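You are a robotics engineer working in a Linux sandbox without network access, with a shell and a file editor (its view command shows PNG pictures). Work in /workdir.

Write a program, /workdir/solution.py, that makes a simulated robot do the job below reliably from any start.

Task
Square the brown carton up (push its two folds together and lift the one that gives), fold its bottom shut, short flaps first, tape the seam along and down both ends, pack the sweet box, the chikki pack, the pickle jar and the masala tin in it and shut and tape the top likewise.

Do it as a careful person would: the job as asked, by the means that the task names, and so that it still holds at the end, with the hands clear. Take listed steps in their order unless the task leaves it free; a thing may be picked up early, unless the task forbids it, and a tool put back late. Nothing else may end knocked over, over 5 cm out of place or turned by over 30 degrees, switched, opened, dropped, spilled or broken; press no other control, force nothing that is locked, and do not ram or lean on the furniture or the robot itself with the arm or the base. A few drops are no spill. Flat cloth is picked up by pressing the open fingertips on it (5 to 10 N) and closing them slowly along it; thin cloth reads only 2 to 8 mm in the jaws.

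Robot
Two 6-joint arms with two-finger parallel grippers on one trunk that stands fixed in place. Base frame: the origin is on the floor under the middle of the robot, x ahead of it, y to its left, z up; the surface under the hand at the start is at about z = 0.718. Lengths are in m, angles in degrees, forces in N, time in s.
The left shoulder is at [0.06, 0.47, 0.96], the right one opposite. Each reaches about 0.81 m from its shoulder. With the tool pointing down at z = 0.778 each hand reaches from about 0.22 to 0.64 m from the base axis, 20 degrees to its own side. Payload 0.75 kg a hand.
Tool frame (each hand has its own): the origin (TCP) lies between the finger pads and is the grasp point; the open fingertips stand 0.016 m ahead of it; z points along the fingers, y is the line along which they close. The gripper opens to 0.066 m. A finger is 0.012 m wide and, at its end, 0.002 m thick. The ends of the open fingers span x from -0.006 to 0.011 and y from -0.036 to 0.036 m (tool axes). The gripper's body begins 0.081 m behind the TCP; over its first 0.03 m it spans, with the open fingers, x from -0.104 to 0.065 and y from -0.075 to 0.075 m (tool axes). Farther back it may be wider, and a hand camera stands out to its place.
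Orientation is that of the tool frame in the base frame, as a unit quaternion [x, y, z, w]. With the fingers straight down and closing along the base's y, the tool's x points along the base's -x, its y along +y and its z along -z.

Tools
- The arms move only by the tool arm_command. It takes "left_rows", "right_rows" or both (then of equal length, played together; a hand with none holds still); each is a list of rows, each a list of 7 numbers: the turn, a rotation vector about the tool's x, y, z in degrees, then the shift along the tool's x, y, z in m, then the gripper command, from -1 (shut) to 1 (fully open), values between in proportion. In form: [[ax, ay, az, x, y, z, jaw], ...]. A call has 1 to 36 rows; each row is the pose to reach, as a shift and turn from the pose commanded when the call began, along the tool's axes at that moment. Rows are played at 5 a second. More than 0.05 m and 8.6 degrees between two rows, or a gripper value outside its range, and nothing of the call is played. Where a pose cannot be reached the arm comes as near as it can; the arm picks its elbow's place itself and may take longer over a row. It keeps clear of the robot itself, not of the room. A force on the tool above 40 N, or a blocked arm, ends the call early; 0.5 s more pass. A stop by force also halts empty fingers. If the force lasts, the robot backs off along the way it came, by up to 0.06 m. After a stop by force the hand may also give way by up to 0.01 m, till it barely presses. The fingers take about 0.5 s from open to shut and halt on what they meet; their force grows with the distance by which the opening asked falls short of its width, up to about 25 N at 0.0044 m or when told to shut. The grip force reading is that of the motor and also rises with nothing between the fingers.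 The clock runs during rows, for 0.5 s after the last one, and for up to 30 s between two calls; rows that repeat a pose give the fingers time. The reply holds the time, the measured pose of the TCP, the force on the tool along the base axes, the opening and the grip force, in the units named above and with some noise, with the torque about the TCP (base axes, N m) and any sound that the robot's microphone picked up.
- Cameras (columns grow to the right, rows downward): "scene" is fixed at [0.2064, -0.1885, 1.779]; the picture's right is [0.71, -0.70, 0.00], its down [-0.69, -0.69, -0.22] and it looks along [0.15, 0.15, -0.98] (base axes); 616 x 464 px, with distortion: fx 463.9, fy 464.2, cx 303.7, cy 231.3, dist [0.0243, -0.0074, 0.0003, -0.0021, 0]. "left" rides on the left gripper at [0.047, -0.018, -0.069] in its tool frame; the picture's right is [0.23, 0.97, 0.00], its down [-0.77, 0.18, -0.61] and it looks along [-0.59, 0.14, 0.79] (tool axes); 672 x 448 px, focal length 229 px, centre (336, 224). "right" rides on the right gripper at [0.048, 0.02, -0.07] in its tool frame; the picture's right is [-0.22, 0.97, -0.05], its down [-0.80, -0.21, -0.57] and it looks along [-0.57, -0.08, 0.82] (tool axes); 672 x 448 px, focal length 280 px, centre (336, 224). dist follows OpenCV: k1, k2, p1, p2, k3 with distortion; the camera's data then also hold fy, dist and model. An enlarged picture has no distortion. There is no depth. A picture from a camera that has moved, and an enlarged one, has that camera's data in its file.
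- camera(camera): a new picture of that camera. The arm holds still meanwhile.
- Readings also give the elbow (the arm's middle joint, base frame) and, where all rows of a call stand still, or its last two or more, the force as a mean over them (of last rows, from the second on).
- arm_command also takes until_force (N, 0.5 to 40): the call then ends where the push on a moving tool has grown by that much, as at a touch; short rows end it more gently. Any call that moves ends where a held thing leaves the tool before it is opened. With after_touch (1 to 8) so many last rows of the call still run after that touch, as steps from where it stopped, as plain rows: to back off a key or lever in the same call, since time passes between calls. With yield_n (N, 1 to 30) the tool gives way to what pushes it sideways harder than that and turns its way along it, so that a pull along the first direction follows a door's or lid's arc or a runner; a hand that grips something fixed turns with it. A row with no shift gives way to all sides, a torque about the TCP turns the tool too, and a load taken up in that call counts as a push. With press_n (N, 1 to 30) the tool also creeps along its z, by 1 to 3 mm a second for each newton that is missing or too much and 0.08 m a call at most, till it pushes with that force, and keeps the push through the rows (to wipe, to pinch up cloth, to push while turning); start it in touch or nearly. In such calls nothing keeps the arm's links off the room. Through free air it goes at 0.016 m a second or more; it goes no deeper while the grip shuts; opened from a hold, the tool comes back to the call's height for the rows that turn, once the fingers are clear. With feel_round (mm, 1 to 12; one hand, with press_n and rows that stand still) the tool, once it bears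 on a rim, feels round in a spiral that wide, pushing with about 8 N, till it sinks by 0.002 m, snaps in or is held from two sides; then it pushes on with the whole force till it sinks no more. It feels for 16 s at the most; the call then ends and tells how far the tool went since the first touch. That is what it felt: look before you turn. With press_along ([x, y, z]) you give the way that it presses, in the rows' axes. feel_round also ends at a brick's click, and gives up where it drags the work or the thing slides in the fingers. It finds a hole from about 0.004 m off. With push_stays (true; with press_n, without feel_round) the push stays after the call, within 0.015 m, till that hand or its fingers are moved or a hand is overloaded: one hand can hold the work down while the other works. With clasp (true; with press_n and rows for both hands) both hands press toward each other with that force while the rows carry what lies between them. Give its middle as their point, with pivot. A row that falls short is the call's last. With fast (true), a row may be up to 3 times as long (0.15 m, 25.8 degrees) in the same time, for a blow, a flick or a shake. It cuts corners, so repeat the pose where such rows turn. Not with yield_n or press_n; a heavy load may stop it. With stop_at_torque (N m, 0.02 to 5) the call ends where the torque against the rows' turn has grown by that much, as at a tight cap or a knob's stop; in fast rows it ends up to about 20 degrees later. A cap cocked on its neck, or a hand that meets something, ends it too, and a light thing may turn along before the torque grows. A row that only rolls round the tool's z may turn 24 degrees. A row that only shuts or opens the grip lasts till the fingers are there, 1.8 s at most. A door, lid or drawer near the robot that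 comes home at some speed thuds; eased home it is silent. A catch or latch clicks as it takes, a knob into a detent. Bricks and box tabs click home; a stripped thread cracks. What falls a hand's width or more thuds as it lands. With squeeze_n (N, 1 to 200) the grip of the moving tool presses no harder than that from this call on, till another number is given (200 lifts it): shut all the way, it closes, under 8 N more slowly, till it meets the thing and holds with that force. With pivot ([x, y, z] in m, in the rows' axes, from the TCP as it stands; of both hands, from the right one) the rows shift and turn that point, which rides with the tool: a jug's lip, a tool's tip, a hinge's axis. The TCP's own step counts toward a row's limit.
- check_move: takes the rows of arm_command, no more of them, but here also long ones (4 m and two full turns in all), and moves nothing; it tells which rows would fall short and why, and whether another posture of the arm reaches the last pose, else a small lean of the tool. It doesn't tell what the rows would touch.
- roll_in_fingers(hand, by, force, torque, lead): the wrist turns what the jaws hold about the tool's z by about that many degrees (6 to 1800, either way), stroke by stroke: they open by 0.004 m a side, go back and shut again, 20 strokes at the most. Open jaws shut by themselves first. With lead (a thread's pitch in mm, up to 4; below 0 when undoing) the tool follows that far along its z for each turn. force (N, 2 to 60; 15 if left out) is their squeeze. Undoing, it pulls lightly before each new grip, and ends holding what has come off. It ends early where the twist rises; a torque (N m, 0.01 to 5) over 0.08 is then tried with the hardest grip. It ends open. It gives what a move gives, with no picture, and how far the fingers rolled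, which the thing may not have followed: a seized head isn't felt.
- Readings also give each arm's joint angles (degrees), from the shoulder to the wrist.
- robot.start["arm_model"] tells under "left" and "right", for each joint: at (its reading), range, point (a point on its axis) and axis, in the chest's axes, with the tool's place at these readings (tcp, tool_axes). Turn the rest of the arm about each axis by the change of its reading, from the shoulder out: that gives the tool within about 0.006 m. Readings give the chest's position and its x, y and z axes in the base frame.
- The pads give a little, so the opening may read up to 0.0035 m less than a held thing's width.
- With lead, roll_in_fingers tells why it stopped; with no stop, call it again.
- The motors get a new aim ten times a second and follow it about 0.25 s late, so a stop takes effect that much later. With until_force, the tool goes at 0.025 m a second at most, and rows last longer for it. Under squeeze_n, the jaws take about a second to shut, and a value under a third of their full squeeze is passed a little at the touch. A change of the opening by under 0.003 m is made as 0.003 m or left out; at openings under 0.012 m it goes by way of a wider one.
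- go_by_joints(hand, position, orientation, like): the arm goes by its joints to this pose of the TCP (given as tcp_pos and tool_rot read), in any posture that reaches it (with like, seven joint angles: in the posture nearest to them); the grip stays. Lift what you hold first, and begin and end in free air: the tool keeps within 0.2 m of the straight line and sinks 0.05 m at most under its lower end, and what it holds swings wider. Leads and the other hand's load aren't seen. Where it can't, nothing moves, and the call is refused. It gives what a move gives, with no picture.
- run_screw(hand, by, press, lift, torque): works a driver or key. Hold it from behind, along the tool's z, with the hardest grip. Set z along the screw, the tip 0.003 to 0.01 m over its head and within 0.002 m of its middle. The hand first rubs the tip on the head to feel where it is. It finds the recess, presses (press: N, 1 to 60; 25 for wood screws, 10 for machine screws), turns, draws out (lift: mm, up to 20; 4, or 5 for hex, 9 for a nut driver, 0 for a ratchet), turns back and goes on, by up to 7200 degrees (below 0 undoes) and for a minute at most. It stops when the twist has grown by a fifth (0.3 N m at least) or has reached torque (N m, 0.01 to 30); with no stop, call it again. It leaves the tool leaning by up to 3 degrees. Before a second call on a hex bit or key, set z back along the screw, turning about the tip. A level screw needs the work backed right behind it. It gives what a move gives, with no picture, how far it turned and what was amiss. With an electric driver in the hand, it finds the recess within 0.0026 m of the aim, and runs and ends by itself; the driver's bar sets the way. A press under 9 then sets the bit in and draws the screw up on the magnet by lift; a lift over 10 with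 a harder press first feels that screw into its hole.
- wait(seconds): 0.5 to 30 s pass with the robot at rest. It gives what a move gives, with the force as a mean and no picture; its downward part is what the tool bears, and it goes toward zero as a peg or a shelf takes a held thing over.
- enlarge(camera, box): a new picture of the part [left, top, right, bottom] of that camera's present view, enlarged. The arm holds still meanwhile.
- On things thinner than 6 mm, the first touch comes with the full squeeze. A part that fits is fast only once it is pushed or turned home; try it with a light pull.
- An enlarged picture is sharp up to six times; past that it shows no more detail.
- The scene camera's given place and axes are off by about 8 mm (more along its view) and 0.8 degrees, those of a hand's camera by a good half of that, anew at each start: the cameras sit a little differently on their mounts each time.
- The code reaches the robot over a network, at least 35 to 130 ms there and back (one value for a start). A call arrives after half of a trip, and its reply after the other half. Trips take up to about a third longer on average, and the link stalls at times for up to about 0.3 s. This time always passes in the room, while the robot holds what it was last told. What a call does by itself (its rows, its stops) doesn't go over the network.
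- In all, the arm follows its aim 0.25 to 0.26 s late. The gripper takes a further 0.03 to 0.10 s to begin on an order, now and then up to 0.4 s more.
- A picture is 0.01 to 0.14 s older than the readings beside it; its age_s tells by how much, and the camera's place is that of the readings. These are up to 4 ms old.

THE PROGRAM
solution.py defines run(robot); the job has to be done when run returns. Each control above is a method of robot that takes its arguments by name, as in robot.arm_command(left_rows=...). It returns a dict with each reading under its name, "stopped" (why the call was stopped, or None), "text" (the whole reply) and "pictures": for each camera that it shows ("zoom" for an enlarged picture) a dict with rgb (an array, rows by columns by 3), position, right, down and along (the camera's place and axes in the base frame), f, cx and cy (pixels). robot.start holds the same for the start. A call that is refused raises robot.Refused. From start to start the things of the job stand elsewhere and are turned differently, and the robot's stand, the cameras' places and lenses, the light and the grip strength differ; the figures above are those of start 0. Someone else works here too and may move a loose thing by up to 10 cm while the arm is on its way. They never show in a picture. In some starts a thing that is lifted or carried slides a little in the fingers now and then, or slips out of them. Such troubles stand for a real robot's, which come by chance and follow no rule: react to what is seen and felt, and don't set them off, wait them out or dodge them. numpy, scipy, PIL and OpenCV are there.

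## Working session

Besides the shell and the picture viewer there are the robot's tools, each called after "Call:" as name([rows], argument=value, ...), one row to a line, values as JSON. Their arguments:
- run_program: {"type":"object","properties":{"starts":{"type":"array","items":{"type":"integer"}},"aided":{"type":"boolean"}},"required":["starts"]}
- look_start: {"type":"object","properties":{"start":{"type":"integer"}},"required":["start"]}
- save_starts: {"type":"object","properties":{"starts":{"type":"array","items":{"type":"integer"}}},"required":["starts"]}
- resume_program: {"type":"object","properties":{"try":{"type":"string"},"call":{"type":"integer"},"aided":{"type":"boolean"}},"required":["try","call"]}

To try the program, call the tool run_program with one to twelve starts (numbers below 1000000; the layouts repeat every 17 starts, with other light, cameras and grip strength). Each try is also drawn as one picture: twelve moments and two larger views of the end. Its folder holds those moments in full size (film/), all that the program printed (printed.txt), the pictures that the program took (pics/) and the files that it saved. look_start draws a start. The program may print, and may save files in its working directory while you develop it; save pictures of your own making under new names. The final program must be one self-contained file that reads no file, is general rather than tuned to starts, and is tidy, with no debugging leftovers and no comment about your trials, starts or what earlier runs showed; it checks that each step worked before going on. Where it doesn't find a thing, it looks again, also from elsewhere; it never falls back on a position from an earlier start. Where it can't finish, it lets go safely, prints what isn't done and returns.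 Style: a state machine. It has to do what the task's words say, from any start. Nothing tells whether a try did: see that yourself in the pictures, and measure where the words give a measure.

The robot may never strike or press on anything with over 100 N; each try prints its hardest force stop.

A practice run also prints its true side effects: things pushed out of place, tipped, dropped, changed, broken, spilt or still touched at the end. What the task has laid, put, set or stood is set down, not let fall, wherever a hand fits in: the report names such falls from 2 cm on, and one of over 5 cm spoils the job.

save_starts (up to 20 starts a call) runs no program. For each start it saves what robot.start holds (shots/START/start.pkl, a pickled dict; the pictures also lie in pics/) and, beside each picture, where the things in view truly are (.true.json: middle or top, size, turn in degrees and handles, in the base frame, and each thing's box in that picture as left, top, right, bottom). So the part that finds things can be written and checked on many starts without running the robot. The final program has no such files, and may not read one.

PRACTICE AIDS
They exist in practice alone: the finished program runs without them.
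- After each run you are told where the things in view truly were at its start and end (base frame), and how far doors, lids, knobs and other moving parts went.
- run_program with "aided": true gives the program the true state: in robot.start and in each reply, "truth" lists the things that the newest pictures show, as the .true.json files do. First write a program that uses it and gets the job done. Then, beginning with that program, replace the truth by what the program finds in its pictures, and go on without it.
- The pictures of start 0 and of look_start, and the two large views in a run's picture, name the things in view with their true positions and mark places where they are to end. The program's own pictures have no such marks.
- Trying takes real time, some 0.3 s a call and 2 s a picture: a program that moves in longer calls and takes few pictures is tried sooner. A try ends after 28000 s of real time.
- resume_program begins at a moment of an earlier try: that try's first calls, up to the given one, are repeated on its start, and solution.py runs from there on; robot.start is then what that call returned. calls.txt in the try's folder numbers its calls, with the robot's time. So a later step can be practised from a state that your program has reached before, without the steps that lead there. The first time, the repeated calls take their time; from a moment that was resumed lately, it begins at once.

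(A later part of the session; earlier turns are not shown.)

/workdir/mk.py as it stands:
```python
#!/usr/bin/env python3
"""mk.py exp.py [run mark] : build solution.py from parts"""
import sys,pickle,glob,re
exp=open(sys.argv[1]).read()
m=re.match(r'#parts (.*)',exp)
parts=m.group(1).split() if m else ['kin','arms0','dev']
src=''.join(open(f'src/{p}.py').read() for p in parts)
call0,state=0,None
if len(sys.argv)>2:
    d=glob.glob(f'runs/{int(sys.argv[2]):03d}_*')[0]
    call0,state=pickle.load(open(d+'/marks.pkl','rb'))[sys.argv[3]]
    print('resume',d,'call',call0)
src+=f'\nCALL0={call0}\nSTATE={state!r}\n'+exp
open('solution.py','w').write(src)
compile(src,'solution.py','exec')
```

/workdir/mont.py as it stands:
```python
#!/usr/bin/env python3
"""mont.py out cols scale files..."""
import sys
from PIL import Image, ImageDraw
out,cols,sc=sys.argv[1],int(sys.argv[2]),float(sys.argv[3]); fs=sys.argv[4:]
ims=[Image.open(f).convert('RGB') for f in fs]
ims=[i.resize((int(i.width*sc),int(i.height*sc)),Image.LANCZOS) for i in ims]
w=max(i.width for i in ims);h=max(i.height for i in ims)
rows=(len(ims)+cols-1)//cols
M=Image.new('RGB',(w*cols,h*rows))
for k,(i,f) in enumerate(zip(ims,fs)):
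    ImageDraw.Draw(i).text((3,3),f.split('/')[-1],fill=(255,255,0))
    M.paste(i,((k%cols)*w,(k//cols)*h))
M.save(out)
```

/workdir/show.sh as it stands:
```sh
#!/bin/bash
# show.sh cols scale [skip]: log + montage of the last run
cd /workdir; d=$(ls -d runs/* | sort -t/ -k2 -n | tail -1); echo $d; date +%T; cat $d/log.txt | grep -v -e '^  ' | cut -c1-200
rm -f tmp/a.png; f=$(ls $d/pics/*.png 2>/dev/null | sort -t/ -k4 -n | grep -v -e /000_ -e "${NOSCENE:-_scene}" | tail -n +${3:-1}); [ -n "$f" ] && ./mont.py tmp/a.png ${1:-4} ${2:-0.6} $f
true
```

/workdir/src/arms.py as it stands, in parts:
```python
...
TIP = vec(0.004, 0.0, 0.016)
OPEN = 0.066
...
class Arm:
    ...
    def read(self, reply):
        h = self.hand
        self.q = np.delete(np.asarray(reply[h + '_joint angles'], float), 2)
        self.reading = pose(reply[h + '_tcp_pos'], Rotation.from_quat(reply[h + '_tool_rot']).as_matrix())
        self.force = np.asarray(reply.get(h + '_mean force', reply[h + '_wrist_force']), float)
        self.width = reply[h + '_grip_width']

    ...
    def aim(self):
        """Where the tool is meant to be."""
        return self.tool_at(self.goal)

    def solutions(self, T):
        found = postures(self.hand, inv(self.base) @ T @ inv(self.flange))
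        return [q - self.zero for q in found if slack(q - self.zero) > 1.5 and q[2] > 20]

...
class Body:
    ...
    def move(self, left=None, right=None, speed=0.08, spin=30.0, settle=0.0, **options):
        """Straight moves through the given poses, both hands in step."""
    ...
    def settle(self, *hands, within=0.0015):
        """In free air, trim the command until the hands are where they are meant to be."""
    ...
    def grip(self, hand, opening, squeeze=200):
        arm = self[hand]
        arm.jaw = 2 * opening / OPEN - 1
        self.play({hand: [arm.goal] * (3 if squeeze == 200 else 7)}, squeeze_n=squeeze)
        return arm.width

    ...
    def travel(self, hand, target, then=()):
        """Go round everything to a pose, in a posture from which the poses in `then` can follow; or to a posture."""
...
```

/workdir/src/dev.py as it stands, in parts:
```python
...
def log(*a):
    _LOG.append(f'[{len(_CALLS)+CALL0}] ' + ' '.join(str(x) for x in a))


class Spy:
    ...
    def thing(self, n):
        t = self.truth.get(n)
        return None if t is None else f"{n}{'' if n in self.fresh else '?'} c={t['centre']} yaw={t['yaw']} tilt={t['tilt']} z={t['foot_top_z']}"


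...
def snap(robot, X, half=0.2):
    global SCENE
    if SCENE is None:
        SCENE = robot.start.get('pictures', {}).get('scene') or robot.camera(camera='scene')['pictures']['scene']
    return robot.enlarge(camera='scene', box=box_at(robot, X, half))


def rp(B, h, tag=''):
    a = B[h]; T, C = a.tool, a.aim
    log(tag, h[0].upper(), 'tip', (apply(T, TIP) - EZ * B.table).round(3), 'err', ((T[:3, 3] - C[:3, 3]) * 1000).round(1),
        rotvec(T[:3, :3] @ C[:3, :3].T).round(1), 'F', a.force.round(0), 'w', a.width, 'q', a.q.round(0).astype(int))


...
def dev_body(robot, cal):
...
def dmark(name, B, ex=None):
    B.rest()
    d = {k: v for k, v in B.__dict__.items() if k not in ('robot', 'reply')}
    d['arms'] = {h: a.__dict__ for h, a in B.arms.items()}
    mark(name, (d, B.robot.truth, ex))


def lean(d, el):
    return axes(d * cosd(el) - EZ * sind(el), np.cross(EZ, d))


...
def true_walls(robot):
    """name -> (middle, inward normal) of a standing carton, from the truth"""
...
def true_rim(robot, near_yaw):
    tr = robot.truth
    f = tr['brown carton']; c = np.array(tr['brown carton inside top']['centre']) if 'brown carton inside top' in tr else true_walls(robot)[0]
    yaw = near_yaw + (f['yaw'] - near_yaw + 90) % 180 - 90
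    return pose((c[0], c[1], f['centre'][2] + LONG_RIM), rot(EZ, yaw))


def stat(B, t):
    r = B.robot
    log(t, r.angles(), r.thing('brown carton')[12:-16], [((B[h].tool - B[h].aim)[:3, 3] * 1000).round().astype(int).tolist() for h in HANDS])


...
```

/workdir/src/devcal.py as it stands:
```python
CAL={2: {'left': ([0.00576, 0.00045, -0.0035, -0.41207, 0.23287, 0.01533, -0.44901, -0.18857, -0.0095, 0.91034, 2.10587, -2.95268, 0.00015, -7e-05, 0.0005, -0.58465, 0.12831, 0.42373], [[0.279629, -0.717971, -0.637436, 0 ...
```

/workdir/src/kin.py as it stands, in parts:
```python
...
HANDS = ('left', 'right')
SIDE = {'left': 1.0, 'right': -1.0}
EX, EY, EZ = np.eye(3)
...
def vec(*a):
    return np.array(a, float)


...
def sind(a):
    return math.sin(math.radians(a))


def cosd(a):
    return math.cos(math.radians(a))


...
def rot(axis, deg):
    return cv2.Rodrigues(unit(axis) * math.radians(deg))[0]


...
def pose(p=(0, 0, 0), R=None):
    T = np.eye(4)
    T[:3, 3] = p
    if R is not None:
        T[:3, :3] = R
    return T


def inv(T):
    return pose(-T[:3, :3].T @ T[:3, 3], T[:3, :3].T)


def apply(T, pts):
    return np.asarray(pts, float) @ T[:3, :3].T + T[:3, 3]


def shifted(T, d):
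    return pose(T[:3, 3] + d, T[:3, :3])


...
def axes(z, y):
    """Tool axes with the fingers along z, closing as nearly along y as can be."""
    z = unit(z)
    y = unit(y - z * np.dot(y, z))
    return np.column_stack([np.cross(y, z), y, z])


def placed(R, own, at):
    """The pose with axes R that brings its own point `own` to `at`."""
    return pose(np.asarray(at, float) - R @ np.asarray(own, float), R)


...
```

View /workdir/tmp/b.png

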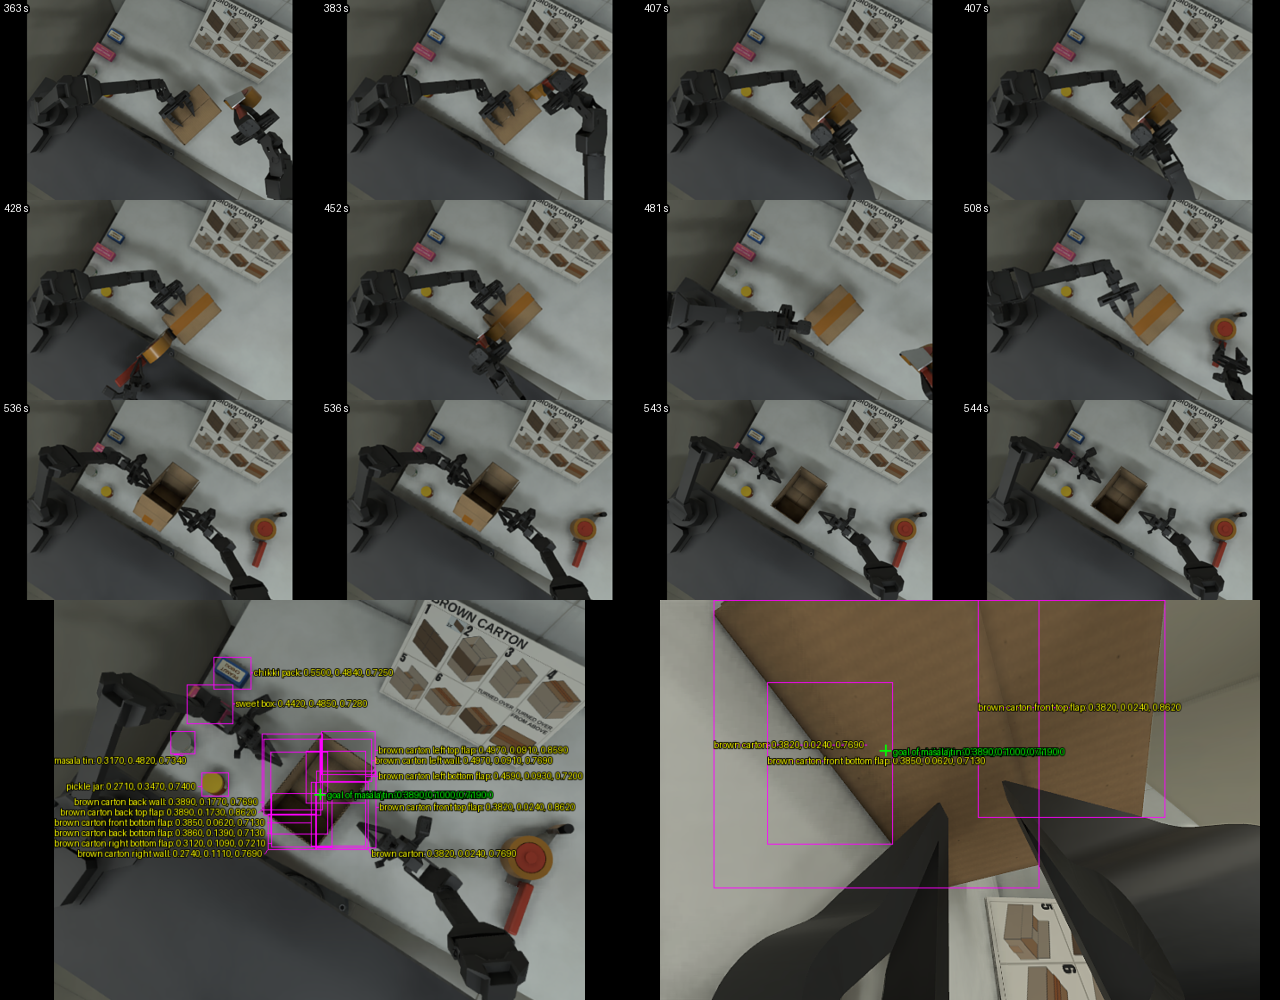

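```bash
cd /workdir
cat > exp/e33.py <<'E'
#parts kin vis arms dev devcal
def main(robot):
    cal=CAL[2]; B,(K,H,G)=dev_body(robot,cal); zt=B.table
    K=true_rim(robot,-5); K[:2,3]=true_walls(robot)[0][:2]; B.things['carton']=(K@pose((0,0,-0.018)),vec(0.115,0.08,0.095))
    def P(s,th,r,lam=15):
        n=-EY*s; d=n*sind(th)+EZ*cosd(th)
        return K@placed(lean(n,90-lam)@rot(EZ,180),TIP,-n*0.0769+d*r/1000)
    steps=[(12,105,25),(15,55,25),(-10,55,22),(-35,55,15),(-60,55,10),(-80,55,10),(-100,55,10),(-115,55,15),(-125,55,15),(-135,55,20),(-145,55,20)]
    for h in HANDS:
        B.grip(h,OPEN); B.travel(h,P(SIDE[h],*steps[0]),[P(SIDE[h],*a) for a in steps]); B.settle(h)
    for a in steps[1:]:
        for h in HANDS: B[h].push=(K[:3,:3]@(SIDE[h]*EY*cosd(a[0])+EZ*sind(a[0]))*(6 if a[0]<0 else 0),TIP)
        B.move(left=P(1,*a),right=P(-1,*a),speed=0.03,spin=20); stat(B,a)
    for h in HANDS: B[h].push=(0*EZ,TIP)
    for a in [(-120,55,15),(-90,55,10),(-60,55,10),(-35,120,15)]:
        B.move(left=P(1,*a),right=P(-1,*a),speed=0.05,spin=20); stat(B,a)
    snap(robot,K[:3,3]); dmark('splayed',B,(K,H,G))
E
./mk.py exp/e33.py 53 over && python3 dry.py | tail -32 | cut -c1-150
```

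```text
resume runs/053_start2 call 270
dry ok
```

Call:
resume_program(try="053_start2", call=270, aided=true)

```text
start 2: the program ran to its end; ended at 583 s after 22 calls; force stops 0; side effects: none; picture: runs/054_start2/film.png
truly, at the start (base frame, m): brown carton middle [0.467, -0.07, 0.713], turned -84.0 degrees; sweet box middle [0.398, 0.142, 0.728], turned 170.0 degrees; brown carton inside top [0.418, -0.075, 0.79], turned -84.0 degrees; chikki pack middle [0.403, 0.253, 0.725], turned 167.0 degrees; pickle jar middle [0.271, 0.347, 0.74], turned 69.0 degrees; masala tin middle [0.287, 0.13, 0.734], turned -77.0 degrees; brown carton front bottom flap middle [0.374, -0.079, 0.713], turned to 0.0 degrees (shut 90.0, open 0.0); brown carton left bottom flap middle [0.374, -0.044, 0.719], turned to 0.0 degrees (shut 90.0, open 0.0); brown carton back bottom flap middle [0.388, -0.229, 0.722], turned to 0.0 degrees (shut 90.0, open 0.0); brown carton left wall middle [0.464, -0.035, 0.719], turned to 2.0 degrees (shut 90.0, open 0.0); brown carton back wall middle [0.482, -0.22, 0.722], turned to 178.0 degrees (shut 90.0, open 0.0); brown carton left top flap middle [0.553, -0.027, 0.719], turned to 0.0 degrees (shut 90.0, open 0.0); brown carton front top flap middle [0.561, -0.061, 0.713], turned to 0.0 degrees (shut 90.0, open 0.0); brown carton back top flap middle [0.575, -0.21, 0.722], turned to 0.0 degrees (shut 90.0, open 0.0); red tape gun middle [0.501, -0.437, 0.74], turned 9.0 degrees
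truly, at the end (base frame, m): brown carton middle [0.384, 0.025, 0.769], turned 175.0 degrees; sweet box middle [0.442, 0.485, 0.728], turned 90.0 degrees; brown carton inside top [0.391, 0.101, 0.719], turned 175.0 degrees; chikki pack middle [0.55, 0.484, 0.725], turned 90.0 degrees; pickle jar middle [0.271, 0.347, 0.74], turned 69.0 degrees; masala tin middle [0.317, 0.482, 0.734], turned -47.0 degrees; brown carton front top flap middle [0.381, -0.013, 0.832], turned to -78.2 degrees (shut 90.0, open 0.0); brown carton back top flap middle [0.395, 0.215, 0.833], turned to -76.4 degrees (shut 90.0, open 0.0); brown carton back wall middle [0.392, 0.178, 0.769], turned to 92.5 degrees (shut 90.0, open 0.0); brown carton right top flap middle [0.277, 0.111, 0.859], turned to -0.0 degrees (shut 90.0, open 0.0); brown carton left top flap middle [0.499, 0.091, 0.859], turned to 0.1 degrees (shut 90.0, open 0.0); brown carton front bottom flap middle [0.388, 0.063, 0.713], turned to 90.4 degrees (shut 90.0, open 0.0); brown carton right wall middle [0.277, 0.111, 0.769], turned to 87.5 degrees (shut 90.0, open 0.0); brown carton back bottom flap middle [0.388, 0.14, 0.713], turned to 90.4 degrees (shut 90.0, open 0.0); brown carton left wall middle [0.5, 0.091, 0.769], turned to 87.5 degrees (shut 90.0, open 0.0); brown carton right bottom flap middle [0.315, 0.109, 0.72], turned to 94.7 degrees (shut 90.0, open 0.0)
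truly, parts that move: brown carton front bottom flap turns from 90 (shut) to 0 (open) degrees: 0 at the start, 0 to 90.4 on the way, 90.4 at the end; brown carton left bottom flap turns from 90 (shut) to 0 (open) degrees: 0 at the start, 0 to 97.9 on the way, 94.3 at the end; brown carton back bottom flap turns from 90 (shut) to 0 (open) degrees: 0 at the start, 0 to 90.5 on the way, 90.4 at the end; brown carton left wall turns from 90 (shut) to 0 (open) degrees: 2 at the start, 2 to 87.5 on the way, 87.5 at the end; brown carton back wall turns from 90 (shut) to 0 (open) degrees: 178 at the start, 92.5 to 178 on the way, 92.5 at the end; brown carton left top flap turns from 90 (shut) to 0 (open) degrees: 0 at the start, 0 to 0.1 on the way, 0.1 at the end; brown carton front top flap turns from 90 (shut) to 0 (open) degrees: 0 at the start, -150.9 to 0.2 on the way, -78.2 at the end; brown carton back top flap turns from 90 (shut) to 0 (open) degrees: 0 at the start, -148.4 to 9.7 on the way, -76.4 at the end
```

```bash
cd /workdir && ./show.sh 2 0.8 | sed 's/[BFLR]BF=[0-9?]* //g'
```

```text
runs/054_start2
11:22:53
[276] (15, 55, 25) BTF=10 LW=88  c=[0.382, 0.024, 0.769] yaw=175.0 tilt=90  [[-1, -8, 17], [1, 4, 11]]
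[277] (-10, 55, 22) BTF=-14 FTF=-21 LW=88  c=[0.382, 0.024, 0.769] yaw=175.0 tilt=90  [[-1, -2, 14], [0, 0, 5]]
[278] (-35, 55, 15) BTF=-41 FTF=-41 LW=88  c=[0.382, 0.023, 0.769] yaw=175.0 tilt=90  [[0, 1, 1], [1, 0, -1]]
[279] (-60, 55, 10) BTF=-65 FTF=-69 LW=88  c=[0.382, 0.023, 0.769] yaw=175.0 tilt=90  [[-2, -1, -3], [-1, 1, -5]]
[280] (-80, 55, 10) BTF=-83 FTF=-87 LW=88  c=[0.382, 0.023, 0.769] yaw=175.0 tilt=90  [[-2, -2, -3], [-2, 1, -5]]
[281] (-100, 55, 10) BTF=-100 FTF=-105 LW=88  c=[0.382, 0.023, 0.769] yaw=175.0 tilt=90  [[-1, -2, -2], [-2, 1, -2]]
[282] (-115, 55, 15) BTF=-116 FTF=-118 LW=88?  c=[0.382, 0.023, 0.769] yaw=175.0 tilt=90  [[-2, -1, -1], [-2, 1, 0]]
[283] (-125, 55, 15) BTF=-126 FTF=-131 LW=88  c=[0.383, 0.024, 0.769] yaw=175.0 tilt=90  [[-2, 0, -1], [-1, 1, -1]]
[284] (-135, 55, 20) BTF=-137 FTF=-141 LW=88  c=[0.383, 0.024, 0.769] yaw=175.0 tilt=90  [[-2, -1, 0], [-1, 1, 0]]
[285] (-145, 55, 20) BTF=-148 FTF=-151 LW=88  c=[0.383, 0.024, 0.769] yaw=175.0 tilt=90  [[-2, -1, 0], [-1, 1, 1]]
[286] (-120, 55, 15) BTF=-120 FTF=-122 LW=88?  c=[0.384, 0.025, 0.769] yaw=175.0 tilt=90  [[0, 1, 0], [0, -1, 0]]
[287] (-90, 55, 10) BTF=-90 FTF=-91 LW=88  c=[0.384, 0.025, 0.769] yaw=175.0 tilt=90  [[0, 1, -1], [0, 0, 2]]
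[288] (-60, 55, 10) BTF=-76 FTF=-78 LW=88  c=[0.384, 0.025, 0.769] yaw=175.0 tilt=90  [[0, 2, -2], [-1, -2, 0]]
[289] (-35, 120, 15) BTF=-76 FTF=-78 LW=88  c=[0.384, 0.025, 0.769] yaw=175.0 tilt=90  [[0, -1, -1], [-1, 0, 0]]
[292] MARK splayed
```

View /workdir/tmp/a.png

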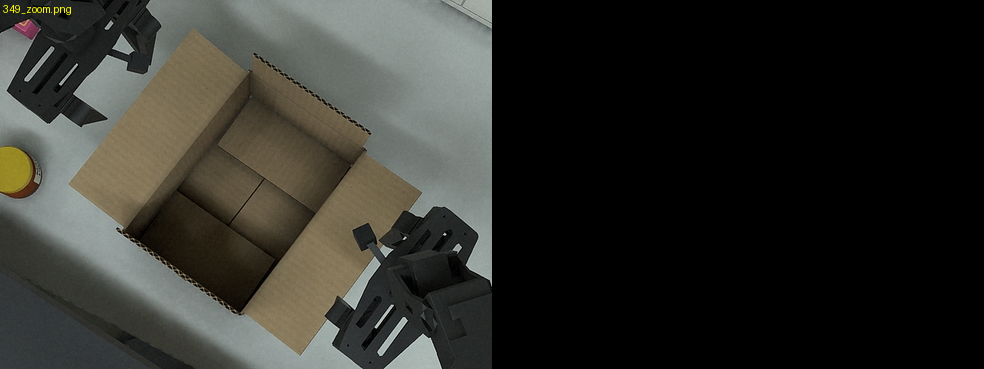

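```bash
cd /workdir
cat > exp/e34.py <<'E'
#parts kin vis arms dev devcal
def main(robot):
    cal=CAL[2]; B,(K,H,G)=dev_body(robot,cal); zt=B.table
    B.move(right=shifted(B['right'].aim,vec(-0.03,-0.22,0.03)))
    for n in ('sweet box','chikki pack','pickle jar','masala tin'):
        t=robot.truth[n]; B.things[n]=(pose(t['centre'],rot(EZ,t['yaw'])),np.array(t['size'])/2)
    hs=robot.truth['sweet box']['size'][2]
    for n,x,y,z,off in (('sweet box',-0.033,0,0.007,0.015),('masala tin',0.033,-0.035,0.007,0),('pickle jar',0.033,0.035,0.007,0),('chikki pack',-0.033,0,0.007+hs,0.005)):
        t=robot.truth[n]; h=t['size'][2]; log(t)
        K=true_rim(robot,-5); K[:2,3]=true_walls(robot)[0][:2]; F=pose((*K[:2,3],zt),K[:3,:3])
        B.things['carton']=(K@pose((0,0,-0.018)),vec(0.115,0.08,0.095)); B.things['flaps']=(K,vec(0.11,0.155,0.02))
        Hg=placed(axes(-EZ,EY),TIP,(off,0,h-0.018))
        yaws=[t['yaw'],t['yaw']+180] if 'box' in n or 'pack' in n else [0,-30,30]
        best=min((pose((*t['centre'][:2],zt),rot(EZ,a))@Hg for a in yaws),key=lambda T:min([abs(q[5]) for q in B['left'].solutions(T) if q[4]>0],default=999))
        B.grip('left',OPEN); B.travel('left',shifted(best,EZ*0.05),[best]); B.settle('left'); B.things.pop(n)
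        log(robot.thing(n)); B.move(left=best,speed=0.04,settle=0.002); w=B.grip('left',0,10); rp(B,'left')
        B['left'].weight=(1.5,TIP)
        B.move(left=shifted(best,EZ*0.07),speed=0.05); rp(B,'left'); log(robot.thing(n))
        B['left'].held=np.c_[apply(inv(Hg),[(-0.03,0,h/2),(0.03,0,h/2)]),(0.04,0.04)]
        def P(x,z): return F@pose((x,y,z),rot(EZ,-90))@Hg
        B.travel('left',P(x*0.6,0.23),[P(x,z)]); B.move(left=P(x*0.6,0.12),settle=0.0015); log(robot.thing(n)); robot.camera(camera='left')
        for p in (P(x*0.6,0.05),P(x,0.05),P(x,z+0.004),P(x,z-0.002)):
            B.move(left=p,speed=0.04); stat(B,''); log(robot.thing(n),(apply(inv(F),robot.truth[n]['centre'])*1000).round())
        B['left'].weight=(0,TIP); B['left'].held=np.zeros((0,4))
        B.grip('left',min(w+0.01,OPEN)); B.move(left=P(x,z+0.022),speed=0.04); B.move(left=[P(x*0.6,0.07),P(x*0.6,0.2)]); stat(B,'out'); log(robot.thing(n),(apply(inv(F),robot.truth[n]['centre'])*1000).round())
    robot.camera(camera='left')
    B.move(left=shifted(B['left'].aim,vec(0,0.2,0)))
    snap(robot,K[:3,3]); dmark('packed',B,(K,H,G))
E
./mk.py exp/e34.py 54 splayed && python3 dry.py | tail -32 | cut -c1-150
```

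```text
resume runs/054_start2 call 292
dry ok
```

Call:
resume_program(try="054_start2", call=292, aided=true)

```text
start 2: the program ran to its end; ended at 733 s after 78 calls; force stops 0; side effects: chikki pack was let fall 2 cm into its place; picture: runs/055_start2/film.png
truly, at the start (base frame, m): brown carton middle [0.467, -0.07, 0.713], turned -84.0 degrees; sweet box middle [0.398, 0.142, 0.728], turned 170.0 degrees; brown carton inside top [0.418, -0.075, 0.79], turned -84.0 degrees; chikki pack middle [0.403, 0.253, 0.725], turned 167.0 degrees; pickle jar middle [0.271, 0.347, 0.74], turned 69.0 degrees; masala tin middle [0.287, 0.13, 0.734], turned -77.0 degrees; brown carton front bottom flap middle [0.374, -0.079, 0.713], turned to 0.0 degrees (shut 90.0, open 0.0); brown carton left bottom flap middle [0.374, -0.044, 0.719], turned to 0.0 degrees (shut 90.0, open 0.0); brown carton back bottom flap middle [0.388, -0.229, 0.722], turned to 0.0 degrees (shut 90.0, open 0.0); brown carton left wall middle [0.464, -0.035, 0.719], turned to 2.0 degrees (shut 90.0, open 0.0); brown carton back wall middle [0.482, -0.22, 0.722], turned to 178.0 degrees (shut 90.0, open 0.0); brown carton left top flap middle [0.553, -0.027, 0.719], turned to 0.0 degrees (shut 90.0, open 0.0); brown carton front top flap middle [0.561, -0.061, 0.713], turned to 0.0 degrees (shut 90.0, open 0.0); brown carton back top flap middle [0.575, -0.21, 0.722], turned to 0.0 degrees (shut 90.0, open 0.0); red tape gun middle [0.501, -0.437, 0.74], turned 9.0 degrees
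truly, at the end (base frame, m): brown carton middle [0.383, 0.025, 0.769], turned 174.0 degrees; sweet box middle [0.431, 0.393, 0.728], turned 90.0 degrees; brown carton inside top [0.391, 0.102, 0.719], turned 174.0 degrees; chikki pack middle [0.357, 0.106, 0.731], turned 84.0 degrees; pickle jar middle [0.42, 0.133, 0.747], turned 4.0 degrees; masala tin middle [0.415, 0.067, 0.74], turned -143.0 degrees; brown carton back top flap middle [0.396, 0.216, 0.833], turned to -76.3 degrees (shut 90.0, open 0.0); brown carton back wall middle [0.393, 0.179, 0.769], turned to 92.5 degrees (shut 90.0, open 0.0); brown carton right top flap middle [0.276, 0.113, 0.859], turned to -0.6 degrees (shut 90.0, open 0.0); brown carton left top flap middle [0.5, 0.091, 0.859], turned to -0.9 degrees (shut 90.0, open 0.0); brown carton right wall middle [0.277, 0.114, 0.769], turned to 87.5 degrees (shut 90.0, open 0.0); brown carton back bottom flap middle [0.389, 0.141, 0.713], turned to 90.3 degrees (shut 90.0, open 0.0); brown carton right bottom flap middle [0.315, 0.111, 0.717], turned to 90.0 degrees (shut 90.0, open 0.0); brown carton left wall middle [0.499, 0.091, 0.769], turned to 87.5 degrees (shut 90.0, open 0.0); brown carton front top flap middle [0.38, -0.012, 0.832], turned to -78.1 degrees (shut 90.0, open 0.0); brown carton left bottom flap middle [0.461, 0.093, 0.717], turned to 90.0 degrees (shut 90.0, open 0.0)
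truly, parts that move: brown carton front bottom flap turns from 90 (shut) to 0 (open) degrees: 0 at the start, 0 to 90.4 on the way, 90.3 at the end; brown carton left bottom flap turns from 90 (shut) to 0 (open) degrees: 0 at the start, 0 to 94.3 on the way, 90 at the end; brown carton back bottom flap turns from 90 (shut) to 0 (open) degrees: 0 at the start, 0 to 90.5 on the way, 90.3 at the end; brown carton left wall turns from 90 (shut) to 0 (open) degrees: 2 at the start, 2 to 87.5 on the way, 87.5 at the end; brown carton back wall turns from 90 (shut) to 0 (open) degrees: 178 at the start, 92.5 to 178 on the way, 92.5 at the end; brown carton left top flap turns from 90 (shut) to 0 (open) degrees: 0 at the start, -0.9 to 0.1 on the way, -0.9 at the end; brown carton front top flap turns from 90 (shut) to 0 (open) degrees: 0 at the start, -150.9 to 0.2 on the way, -78.1 at the end; brown carton back top flap turns from 90 (shut) to 0 (open) degrees: 0 at the start, -148.4 to 9.7 on the way, -76.3 at the end
```

```bash
cd /workdir && ./show.sh 3 0.7 | sed 's/[BFLR]BF=[0-9?]* //g'
```

```text
runs/055_start2
11:25:32
[293] {'name': 'sweet box', 'centre': [0.442, 0.485, 0.728], 'size': [0.113, 0.049, 0.034], 'yaw': 90.0, 'tilt': 0, 'foot_top_z': [0.711, 0.745]}
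[295] sweet box c=[0.431, 0.393, 0.728] yaw=90.0 tilt=0 z=[0.711, 0.745]
[298]  L tip [0.44  0.471 0.015] err [-2.1  1.  -0.5] [0.2 0.7 0.3] F [-1.  0.  4.] w 0.0 q [  1  30 114  -2  35 -85]
[299]  L tip [0.442 0.471 0.087] err [-0.2  0.9  0.5] [-0.1  0.3  0.1] F [-0.  1. -9.] w 0.0 q [  1  20 113  -1  46 -86]
[299] sweet box c=[0.431, 0.393, 0.728] yaw=90.0 tilt=0 z=[0.711, 0.745]
[304] sweet box c=[0.431, 0.393, 0.728] yaw=90.0 tilt=0 z=[0.711, 0.745]
[306]  BTF=-76 FTF=-78 LW=88  c=[0.384, 0.025, 0.769] yaw=175.0 tilt=90  [[1, -1, 3], [0, -1, -2]]
[306] sweet box c=[0.431, 0.393, 0.728] yaw=90.0 tilt=0 z=[0.711, 0.745] [ 17. 294.  17.]
[307]  BTF=-76 FTF=-78 LW=88  c=[0.384, 0.025, 0.769] yaw=175.0 tilt=90  [[1, -2, 1], [0, -1, -2]]
[307] sweet box c=[0.431, 0.393, 0.728] yaw=90.0 tilt=0 z=[0.711, 0.745] [ 17. 294.  17.]
[308]  BTF=-76 FTF=-78 LW=88  c=[0.384, 0.025, 0.769] yaw=175.0 tilt=90  [[0, -2, 3], [0, -1, -2]]
[308] sweet box c=[0.431, 0.393, 0.728] yaw=90.0 tilt=0 z=[0.711, 0.745] [ 17. 294.  17.]
[309]  BTF=-76 FTF=-78 LW=88  c=[0.384, 0.025, 0.769] yaw=175.0 tilt=90  [[-1, -1, 3], [0, -1, -2]]
[309] sweet box c=[0.431, 0.393, 0.728] yaw=90.0 tilt=0 z=[0.711, 0.745] [ 17. 294.  17.]
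[312] out BTF=-76 FTF=-78 LW=88  c=[0.384, 0.025, 0.769] yaw=175.0 tilt=90  [[0, 1, -2], [0, -1, -2]]
[312] sweet box c=[0.431, 0.393, 0.728] yaw=90.0 tilt=0 z=[0.711, 0.745] [ 17. 294.  17.]
[312] {'name': 'masala tin', 'centre': [0.317, 0.482, 0.734], 'size': [0.051, 0.051, 0.045], 'yaw': -47.0, 'tilt': 0, 'foot_top_z': [0.711, 0.756]}
[314] masala tin c=[0.317, 0.482, 0.734] yaw=-47.0 tilt=0 z=[0.711, 0.756]
[316]  L tip [0.317 0.482 0.027] err [-0.2 -0.  -0.4] [ 0.  -0.   0.2] F [ 2. -1.  6.] w 0.0502 q [ -2  15 142  -1  21   0]
[317]  L tip [0.315 0.482 0.095] err [-1.8 -0.  -2.4] [-0.1  0.4 -0.1] F [ -0.   1. -11.] w 0.0502 q [ -3   1 140   0  37   0]
[317] masala tin c=[0.315, 0.483, 0.801] yaw=-48.0 tilt=0 z=[0.779, 0.824]
[322] masala tin c=[0.406, 0.067, 0.853] yaw=-143.0 tilt=0 z=[0.83, 0.875]
[324]  BTF=-76? FTF=-78 LW=88  c=[0.384, 0.025, 0.769] yaw=175.0 tilt=90  [[2, 1, 2], [0, -1, -2]]
[324] masala tin c=[0.406, 0.067, 0.784] yaw=-143.0 tilt=0 z=[0.762, 0.807] [ 21. -33.  73.]
[325]  BTF=-76 FTF=-78 LW=88  c=[0.384, 0.025, 0.769] yaw=175.0 tilt=90  [[1, 1, 1], [0, -1, -2]]
[325] masala tin c=[0.418, 0.066, 0.783] yaw=-143.0 tilt=0 z=[0.761, 0.806] [ 33. -33.  72.]
[326]  BTF=-76 FTF=-78 LW=88  c=[0.384, 0.025, 0.769] yaw=175.0 tilt=90  [[1, 0, 3], [0, -1, -2]]
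[326] masala tin c=[0.418, 0.066, 0.746] yaw=-143.0 tilt=0 z=[0.724, 0.769] [ 33. -33.  35.]
[327]  BTF=-76 FTF=-78 LW=88  c=[0.384, 0.025, 0.769] yaw=175.0 tilt=90  [[0, 1, 4], [0, -1, -2]]
[327] masala tin c=[0.418, 0.066, 0.741] yaw=-143.0 tilt=0 z=[0.719, 0.763] [ 33. -33.  30.]
[330] out BTF=-76 FTF=-78 LW=88  c=[0.384, 0.025, 0.769] yaw=175.0 tilt=90  [[-1, 0, -1], [0, -1, -2]]
[330] masala tin c=[0.415, 0.066, 0.741] yaw=-142.0 tilt=9 z=[0.713, 0.768] [ 30. -33.  30.]
[330] {'name': 'pickle jar', 'centre': [0.271, 0.347, 0.74], 'size': [0.055, 0.055, 0.058], 'yaw': 69.0, 'tilt': 0, 'foot_top_z': [0.711, 0.769]}
[332] pickle jar c=[0.271, 0.347, 0.74] yaw=69.0 tilt=0 z=[0.711, 0.769]
[334]  L tip [0.27  0.346 0.04 ] err [-1.  -0.7  0.5] [-0.1 -0.  -0.1] F [-1.  0.  5.] w 0.0519 q [ 31  11 144   0  23   3]
[335]  L tip [0.268 0.347 0.108] err [-2.6  0.2 -1.9] [-0.1  0.6 -0.3] F [ -0.   0. -12.] w 0.0519 q [ 31  -3 142   0  40   3]
[335] pickle jar c=[0.269, 0.348, 0.808] yaw=68.0 tilt=0 z=[0.779, 0.837]
[338] pickle jar c=[0.41, 0.134, 0.859] yaw=4.0 tilt=0 z=[0.83, 0.888]
[340]  BTF=-76 FTF=-78? LW=88  c=[0.384, 0.025, 0.769] yaw=175.0 tilt=90  [[-1, -1, 1], [0, -1, -2]]
[340] pickle jar c=[0.409, 0.134, 0.79] yaw=4.0 tilt=0 z=[0.761, 0.819] [19. 34. 79.]
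[341]  BTF=-76 FTF=-78 LW=88  c=[0.384, 0.025, 0.769] yaw=175.0 tilt=90  [[-2, -1, -1], [0, -1, -2]]
[341] pickle jar c=[0.421, 0.133, 0.788] yaw=4.0 tilt=0 z=[0.759, 0.817] [31. 34. 77.]
[342]  BTF=-76 FTF=-78 LW=88  c=[0.384, 0.025, 0.769] yaw=174.0 tilt=90  [[1, -1, 1], [0, -1, -2]]
[342] pickle jar c=[0.424, 0.133, 0.751] yaw=4.0 tilt=0 z=[0.722, 0.78] [34. 35. 40.]
[343]  BTF=-76 FTF=-78 LW=88  c=[0.384, 0.025, 0.769] yaw=174.0 tilt=90  [[1, -1, 4], [0, -1, -2]]
[343] pickle jar c=[0.424, 0.133, 0.748] yaw=4.0 tilt=0 z=[0.719, 0.777] [34. 35. 37.]
[346] out BTF=-76 FTF=-78 LW=88  c=[0.384, 0.025, 0.769] yaw=174.0 tilt=90  [[-2, 0, -3], [0, -1, -2]]
[346] pickle jar c=[0.421, 0.133, 0.747] yaw=4.0 tilt=8 z=[0.714, 0.78] [31. 34. 36.]
[346] {'name': 'chikki pack', 'centre': [0.55, 0.484, 0.725], 'size': [0.084, 0.046, 0.027], 'yaw': 90.0, 'tilt': 0, 'foot_top_z': [0.711, 0.738]}
[349] chikki pack c=[0.55, 0.484, 0.725] yaw=90.0 tilt=0 z=[0.711, 0.738]
[352]  L tip [0.552 0.48  0.008] err [ 1.9  1.2 -1.3] [-0.1 -0.5  0.1] F [-3. -0.  5.] w 0.0458 q [  0  45  84  -1  48 -87]
[353]  L tip [0.551 0.481 0.078] err [ 0.5  1.7 -0.7] [-0.1 -0.3  0. ] F [ 0.  1. -9.] w 0.0458 q [  0  37  84  -1  57 -87]
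[353] chikki pack c=[0.552, 0.484, 0.795] yaw=90.0 tilt=0 z=[0.781, 0.808]
[357] chikki pack c=[0.369, 0.103, 0.844] yaw=84.0 tilt=1 z=[0.83, 0.857]
[359]  BTF=-76 FTF=-78 LW=88  c=[0.384, 0.025, 0.769] yaw=174.0 tilt=90  [[0, -3, 5], [0, -1, -2]]
[359] chikki pack c=[0.369, 0.1, 0.781] yaw=84.0 tilt=14 z=[0.757, 0.804] [-19.  -4.  70.]
[360]  BTF=-76 FTF=-78 LW=88  c=[0.384, 0.025, 0.769] yaw=174.0 tilt=90  [[0, -1, 0], [0, -1, -2]]
[360] chikki pack c=[0.356, 0.104, 0.776] yaw=83.0 tilt=16 z=[0.751, 0.801] [-33.  -1.  65.]
[361]  BTF=-76 FTF=-78 LW=88  c=[0.384, 0.025, 0.769] yaw=174.0 tilt=90  [[0, -2, 2], [0, -1, -2]]
[361] chikki pack c=[0.355, 0.103, 0.773] yaw=83.0 tilt=16 z=[0.748, 0.797] [-33.  -3.  62.]
[362]  BTF=-76 FTF=-78 LW=88  c=[0.384, 0.025, 0.769] yaw=174.0 tilt=90  [[-1, -2, 2], [0, -1, -2]]
[362] chikki pack c=[0.355, 0.103, 0.766] yaw=83.0 tilt=16 z=[0.742, 0.791] [-33.  -3.  55.]
[365] out BTF=-76 FTF=-78 LW=88  c=[0.383, 0.025, 0.769] yaw=174.0 tilt=90  [[-2, 1, -3], [0, -1, -2]]
[365] chikki pack c=[0.357, 0.106, 0.731] yaw=84.0 tilt=8 z=[0.715, 0.748] [-32.   1.  20.]
[370] MARK packed
```

View /workdir/tmp/a.png

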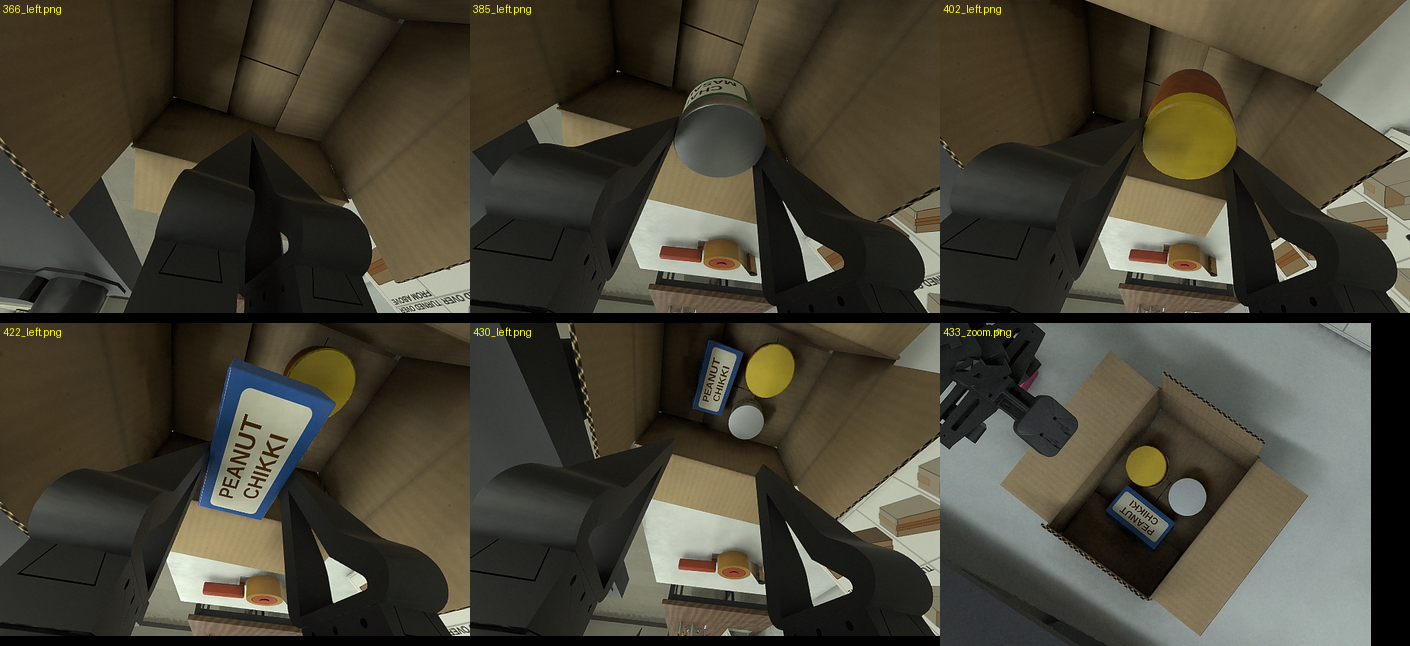

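```bash
cd /workdir
python3 - <<'E'
s=open('/workdir/exp/e34.py').read()
s=s.replace("-0.033","-0.048").replace("0.033","0.048")
s=s.replace("""        best=min((pose""","""        def aim(t): return min((pose""").replace("        B.grip('left',OPEN); B.travel","        best=aim(t); B.grip('left',OPEN); B.travel")
s=s.replace("log(robot.thing(n)); B.move(left=best,speed","robot.camera(camera='left'); best=aim(robot.truth[n]); B.move(left=shifted(best,EZ*0.05),settle=0.002); B.move(left=best,speed")
s=s.replace("def P(x,z): return F@pose((x,y,z),rot(EZ,-90))@Hg","def P(x,z): return F@pose((x,y,z+0.002),rot(EY,-10*np.sign(x))@rot(EZ,-90))@Hg")
s=s.replace("x*0.6","x*0.75").replace("; robot.camera(camera='left')\n        for p","\n        for p")
s=s.replace("B.move(left=p,speed=0.04); stat(B,''); log(","B.move(left=p,speed=0.04); log(")
open('/workdir/exp/e34.py','w').write(s)
E
./mk.py exp/e34.py 54 splayed && python3 dry.py | tail -32 | cut -c1-150
```

```text
resume runs/054_start2 call 292
dry ok
```

Call:
resume_program(try="054_start2", call=292, aided=true)

```text
start 2: the program ran to its end; ended at 730 s after 78 calls; force stops 0; side effects: none; picture: runs/056_start2/film.png
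truly, at the start (base frame, m): brown carton middle [0.467, -0.07, 0.713], turned -84.0 degrees; sweet box middle [0.398, 0.142, 0.728], turned 170.0 degrees; brown carton inside top [0.418, -0.075, 0.79], turned -84.0 degrees; chikki pack middle [0.403, 0.253, 0.725], turned 167.0 degrees; pickle jar middle [0.271, 0.347, 0.74], turned 69.0 degrees; masala tin middle [0.287, 0.13, 0.734], turned -77.0 degrees; brown carton front bottom flap middle [0.374, -0.079, 0.713], turned to 0.0 degrees (shut 90.0, open 0.0); brown carton left bottom flap middle [0.374, -0.044, 0.719], turned to 0.0 degrees (shut 90.0, open 0.0); brown carton back bottom flap middle [0.388, -0.229, 0.722], turned to 0.0 degrees (shut 90.0, open 0.0); brown carton left wall middle [0.464, -0.035, 0.719], turned to 2.0 degrees (shut 90.0, open 0.0); brown carton back wall middle [0.482, -0.22, 0.722], turned to 178.0 degrees (shut 90.0, open 0.0); brown carton left top flap middle [0.553, -0.027, 0.719], turned to 0.0 degrees (shut 90.0, open 0.0); brown carton front top flap middle [0.561, -0.061, 0.713], turned to 0.0 degrees (shut 90.0, open 0.0); brown carton back top flap middle [0.575, -0.21, 0.722], turned to 0.0 degrees (shut 90.0, open 0.0); red tape gun middle [0.501, -0.437, 0.74], turned 9.0 degrees
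truly, at the end (base frame, m): brown carton middle [0.384, 0.025, 0.769], turned 175.0 degrees; sweet box middle [0.339, 0.107, 0.736], turned 86.0 degrees; brown carton inside top [0.391, 0.101, 0.719], turned 175.0 degrees; chikki pack middle [0.34, 0.103, 0.766], turned 84.0 degrees; pickle jar middle [0.436, 0.134, 0.748], turned 6.0 degrees; masala tin middle [0.431, 0.063, 0.741], turned -141.0 degrees; brown carton back top flap middle [0.395, 0.215, 0.833], turned to -76.3 degrees (shut 90.0, open 0.0); brown carton back wall middle [0.392, 0.178, 0.769], turned to 92.5 degrees (shut 90.0, open 0.0); brown carton right top flap middle [0.277, 0.111, 0.859], turned to -0.0 degrees (shut 90.0, open 0.0); brown carton left top flap middle [0.499, 0.091, 0.859], turned to 0.1 degrees (shut 90.0, open 0.0); brown carton right wall middle [0.277, 0.111, 0.769], turned to 87.5 degrees (shut 90.0, open 0.0); brown carton back bottom flap middle [0.388, 0.14, 0.713], turned to 90.3 degrees (shut 90.0, open 0.0); brown carton right bottom flap middle [0.315, 0.109, 0.717], turned to 90.0 degrees (shut 90.0, open 0.0); brown carton front top flap middle [0.381, -0.013, 0.832], turned to -78.1 degrees (shut 90.0, open 0.0); brown carton left wall middle [0.5, 0.091, 0.769], turned to 87.5 degrees (shut 90.0, open 0.0); brown carton left bottom flap middle [0.461, 0.093, 0.717], turned to 90.0 degrees (shut 90.0, open 0.0)
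truly, parts that move: brown carton front bottom flap turns from 90 (shut) to 0 (open) degrees: 0 at the start, 0 to 90.4 on the way, 90.3 at the end; brown carton left bottom flap turns from 90 (shut) to 0 (open) degrees: 0 at the start, 0 to 94.3 on the way, 90 at the end; brown carton back bottom flap turns from 90 (shut) to 0 (open) degrees: 0 at the start, 0 to 90.4 on the way, 90.3 at the end; brown carton left wall turns from 90 (shut) to 0 (open) degrees: 2 at the start, 2 to 87.5 on the way, 87.5 at the end; brown carton back wall turns from 90 (shut) to 0 (open) degrees: 178 at the start, 92.5 to 178 on the way, 92.5 at the end; brown carton left top flap turns from 90 (shut) to 0 (open) degrees: 0 at the start, 0 to 0.1 on the way, 0.1 at the end; brown carton front top flap turns from 90 (shut) to 0 (open) degrees: 0 at the start, -78.2 to 0 on the way, -78.1 at the end; brown carton back top flap turns from 90 (shut) to 0 (open) degrees: 0 at the start, -76.4 to 0 on the way, -76.3 at the end
```

```bash
cd /workdir && ./show.sh 3 0.7 | sed 's/[BFLR]BF=[0-9?]* //g' | grep -e '\] \[' -e out -e TEXT
```

```text
[299]  L tip [0.431 0.377 0.015] err [-0.2 -1.5 -1. ] [-0.1 -0.1 -0.1] F [-3.  0.  5.] w 0.0481 q [ 15  30 114  -1  34 -72]
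[300]  L tip [0.43  0.377 0.085] err [-0.8 -0.8 -0.6] [ 0.2  0.3 -0. ] F [ -0.  -0. -10.] w 0.0481 q [ 15  20 112  -1  46 -72]
[304] sweet box c=[0.354, 0.105, 0.781] yaw=85.0 tilt=10 z=[0.759, 0.802] [-34.   1.  70.]
[305] sweet box c=[0.342, 0.107, 0.778] yaw=85.0 tilt=10 z=[0.757, 0.799] [-47.   2.  67.]
[306] sweet box c=[0.343, 0.107, 0.742] yaw=85.0 tilt=10 z=[0.721, 0.763] [-46.   2.  31.]
[307] sweet box c=[0.342, 0.107, 0.738] yaw=86.0 tilt=10 z=[0.716, 0.759] [-47.   2.  27.]
[310] out BTF=-76 FTF=-78 LW=88  c=[0.384, 0.025, 0.769] yaw=175.0 tilt=90  [[-1, 1, -1], [0, 0, -2]]
[310] sweet box c=[0.339, 0.107, 0.736] yaw=86.0 tilt=0 z=[0.719, 0.753] [-50.   1.  25.]
[316]  L tip [0.317 0.482 0.027] err [-0.3  0.3  0.2] [ 0.3 -0.   0.1] F [ 1. -0.  6.] w 0.0502 q [ -2  15 142  -1  21   1]
[317]  L tip [0.316 0.482 0.096] err [-0.8  0.  -1.1] [ 0.   0.3 -0.1] F [  0.  -1. -11.] w 0.0502 q [ -2   1 140  -1  38   0]
[323] masala tin c=[0.42, 0.065, 0.785] yaw=-142.0 tilt=10 z=[0.757, 0.813] [ 35. -33.  74.]
[324] masala tin c=[0.43, 0.064, 0.783] yaw=-142.0 tilt=10 z=[0.755, 0.812] [ 45. -33.  72.]
[325] masala tin c=[0.431, 0.063, 0.746] yaw=-143.0 tilt=10 z=[0.718, 0.774] [ 46. -34.  35.]
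[326] masala tin c=[0.432, 0.062, 0.743] yaw=-142.0 tilt=10 z=[0.715, 0.771] [ 47. -35.  32.]
[329] out BTF=-76 FTF=-78 LW=88  c=[0.384, 0.025, 0.769] yaw=175.0 tilt=90  [[-2, -1, -3], [0, 0, -2]]
[329] masala tin c=[0.431, 0.063, 0.741] yaw=-141.0 tilt=0 z=[0.719, 0.763] [ 46. -34.  30.]
[335]  L tip [0.271 0.346 0.04 ] err [-0.2 -0.5  0.4] [-0.1 -0.1  0. ] F [ 2. -1.  5.] w 0.0519 q [ 31  11 144  -1  23   4]
[336]  L tip [0.269 0.347 0.108] err [-2.3  0.3 -1.9] [-0.1  0.4 -0.1] F [  0.   1. -11.] w 0.0519 q [ 31  -3 142   0  40   4]
[340] pickle jar c=[0.422, 0.134, 0.792] yaw=4.0 tilt=10 z=[0.759, 0.826] [31. 36. 81.]
[341] pickle jar c=[0.433, 0.133, 0.79] yaw=4.0 tilt=10 z=[0.757, 0.824] [42. 36. 79.]
[342] pickle jar c=[0.435, 0.133, 0.753] yaw=4.0 tilt=10 z=[0.719, 0.787] [44. 36. 42.]
[343] pickle jar c=[0.435, 0.133, 0.75] yaw=4.0 tilt=10 z=[0.716, 0.783] [44. 36. 39.]
[346] out BTF=-76 FTF=-78 LW=88  c=[0.384, 0.025, 0.769] yaw=175.0 tilt=90  [[-2, 0, -2], [0, 0, -2]]
[346] pickle jar c=[0.436, 0.134, 0.748] yaw=6.0 tilt=0 z=[0.719, 0.776] [45. 37. 37.]
[353]  L tip [0.55  0.48  0.007] err [ 0.2  1.  -1.7] [-0.1 -0.  -0. ] F [-10.  -0.   4.] w 0.0458 q [  0  45  84  -1  49 -87]
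[354]  L tip [0.549 0.48  0.078] err [-0.4  1.2 -1.4] [-0.1  0.3 -0. ] F [-0.  0. -9.] w 0.0458 q [  0  37  84  -1  58 -87]
[359] chikki pack c=[0.355, 0.103, 0.779] yaw=85.0 tilt=10 z=[0.762, 0.796] [-33.  -1.  68.]
[360] chikki pack c=[0.343, 0.104, 0.776] yaw=85.0 tilt=10 z=[0.759, 0.794] [-45.  -1.  65.]
[361] chikki pack c=[0.342, 0.103, 0.773] yaw=85.0 tilt=10 z=[0.756, 0.79] [-46.  -2.  62.]
[362] chikki pack c=[0.342, 0.103, 0.769] yaw=85.0 tilt=10 z=[0.752, 0.786] [-46.  -2.  58.]
[365] out BTF=-76 FTF=-78 LW=88  c=[0.384, 0.025, 0.769] yaw=175.0 tilt=90  [[-1, 2, -3], [0, 0, -2]]
[365] chikki pack c=[0.34, 0.103, 0.766] yaw=84.0 tilt=0 z=[0.753, 0.78] [-48.  -2.  55.]
```

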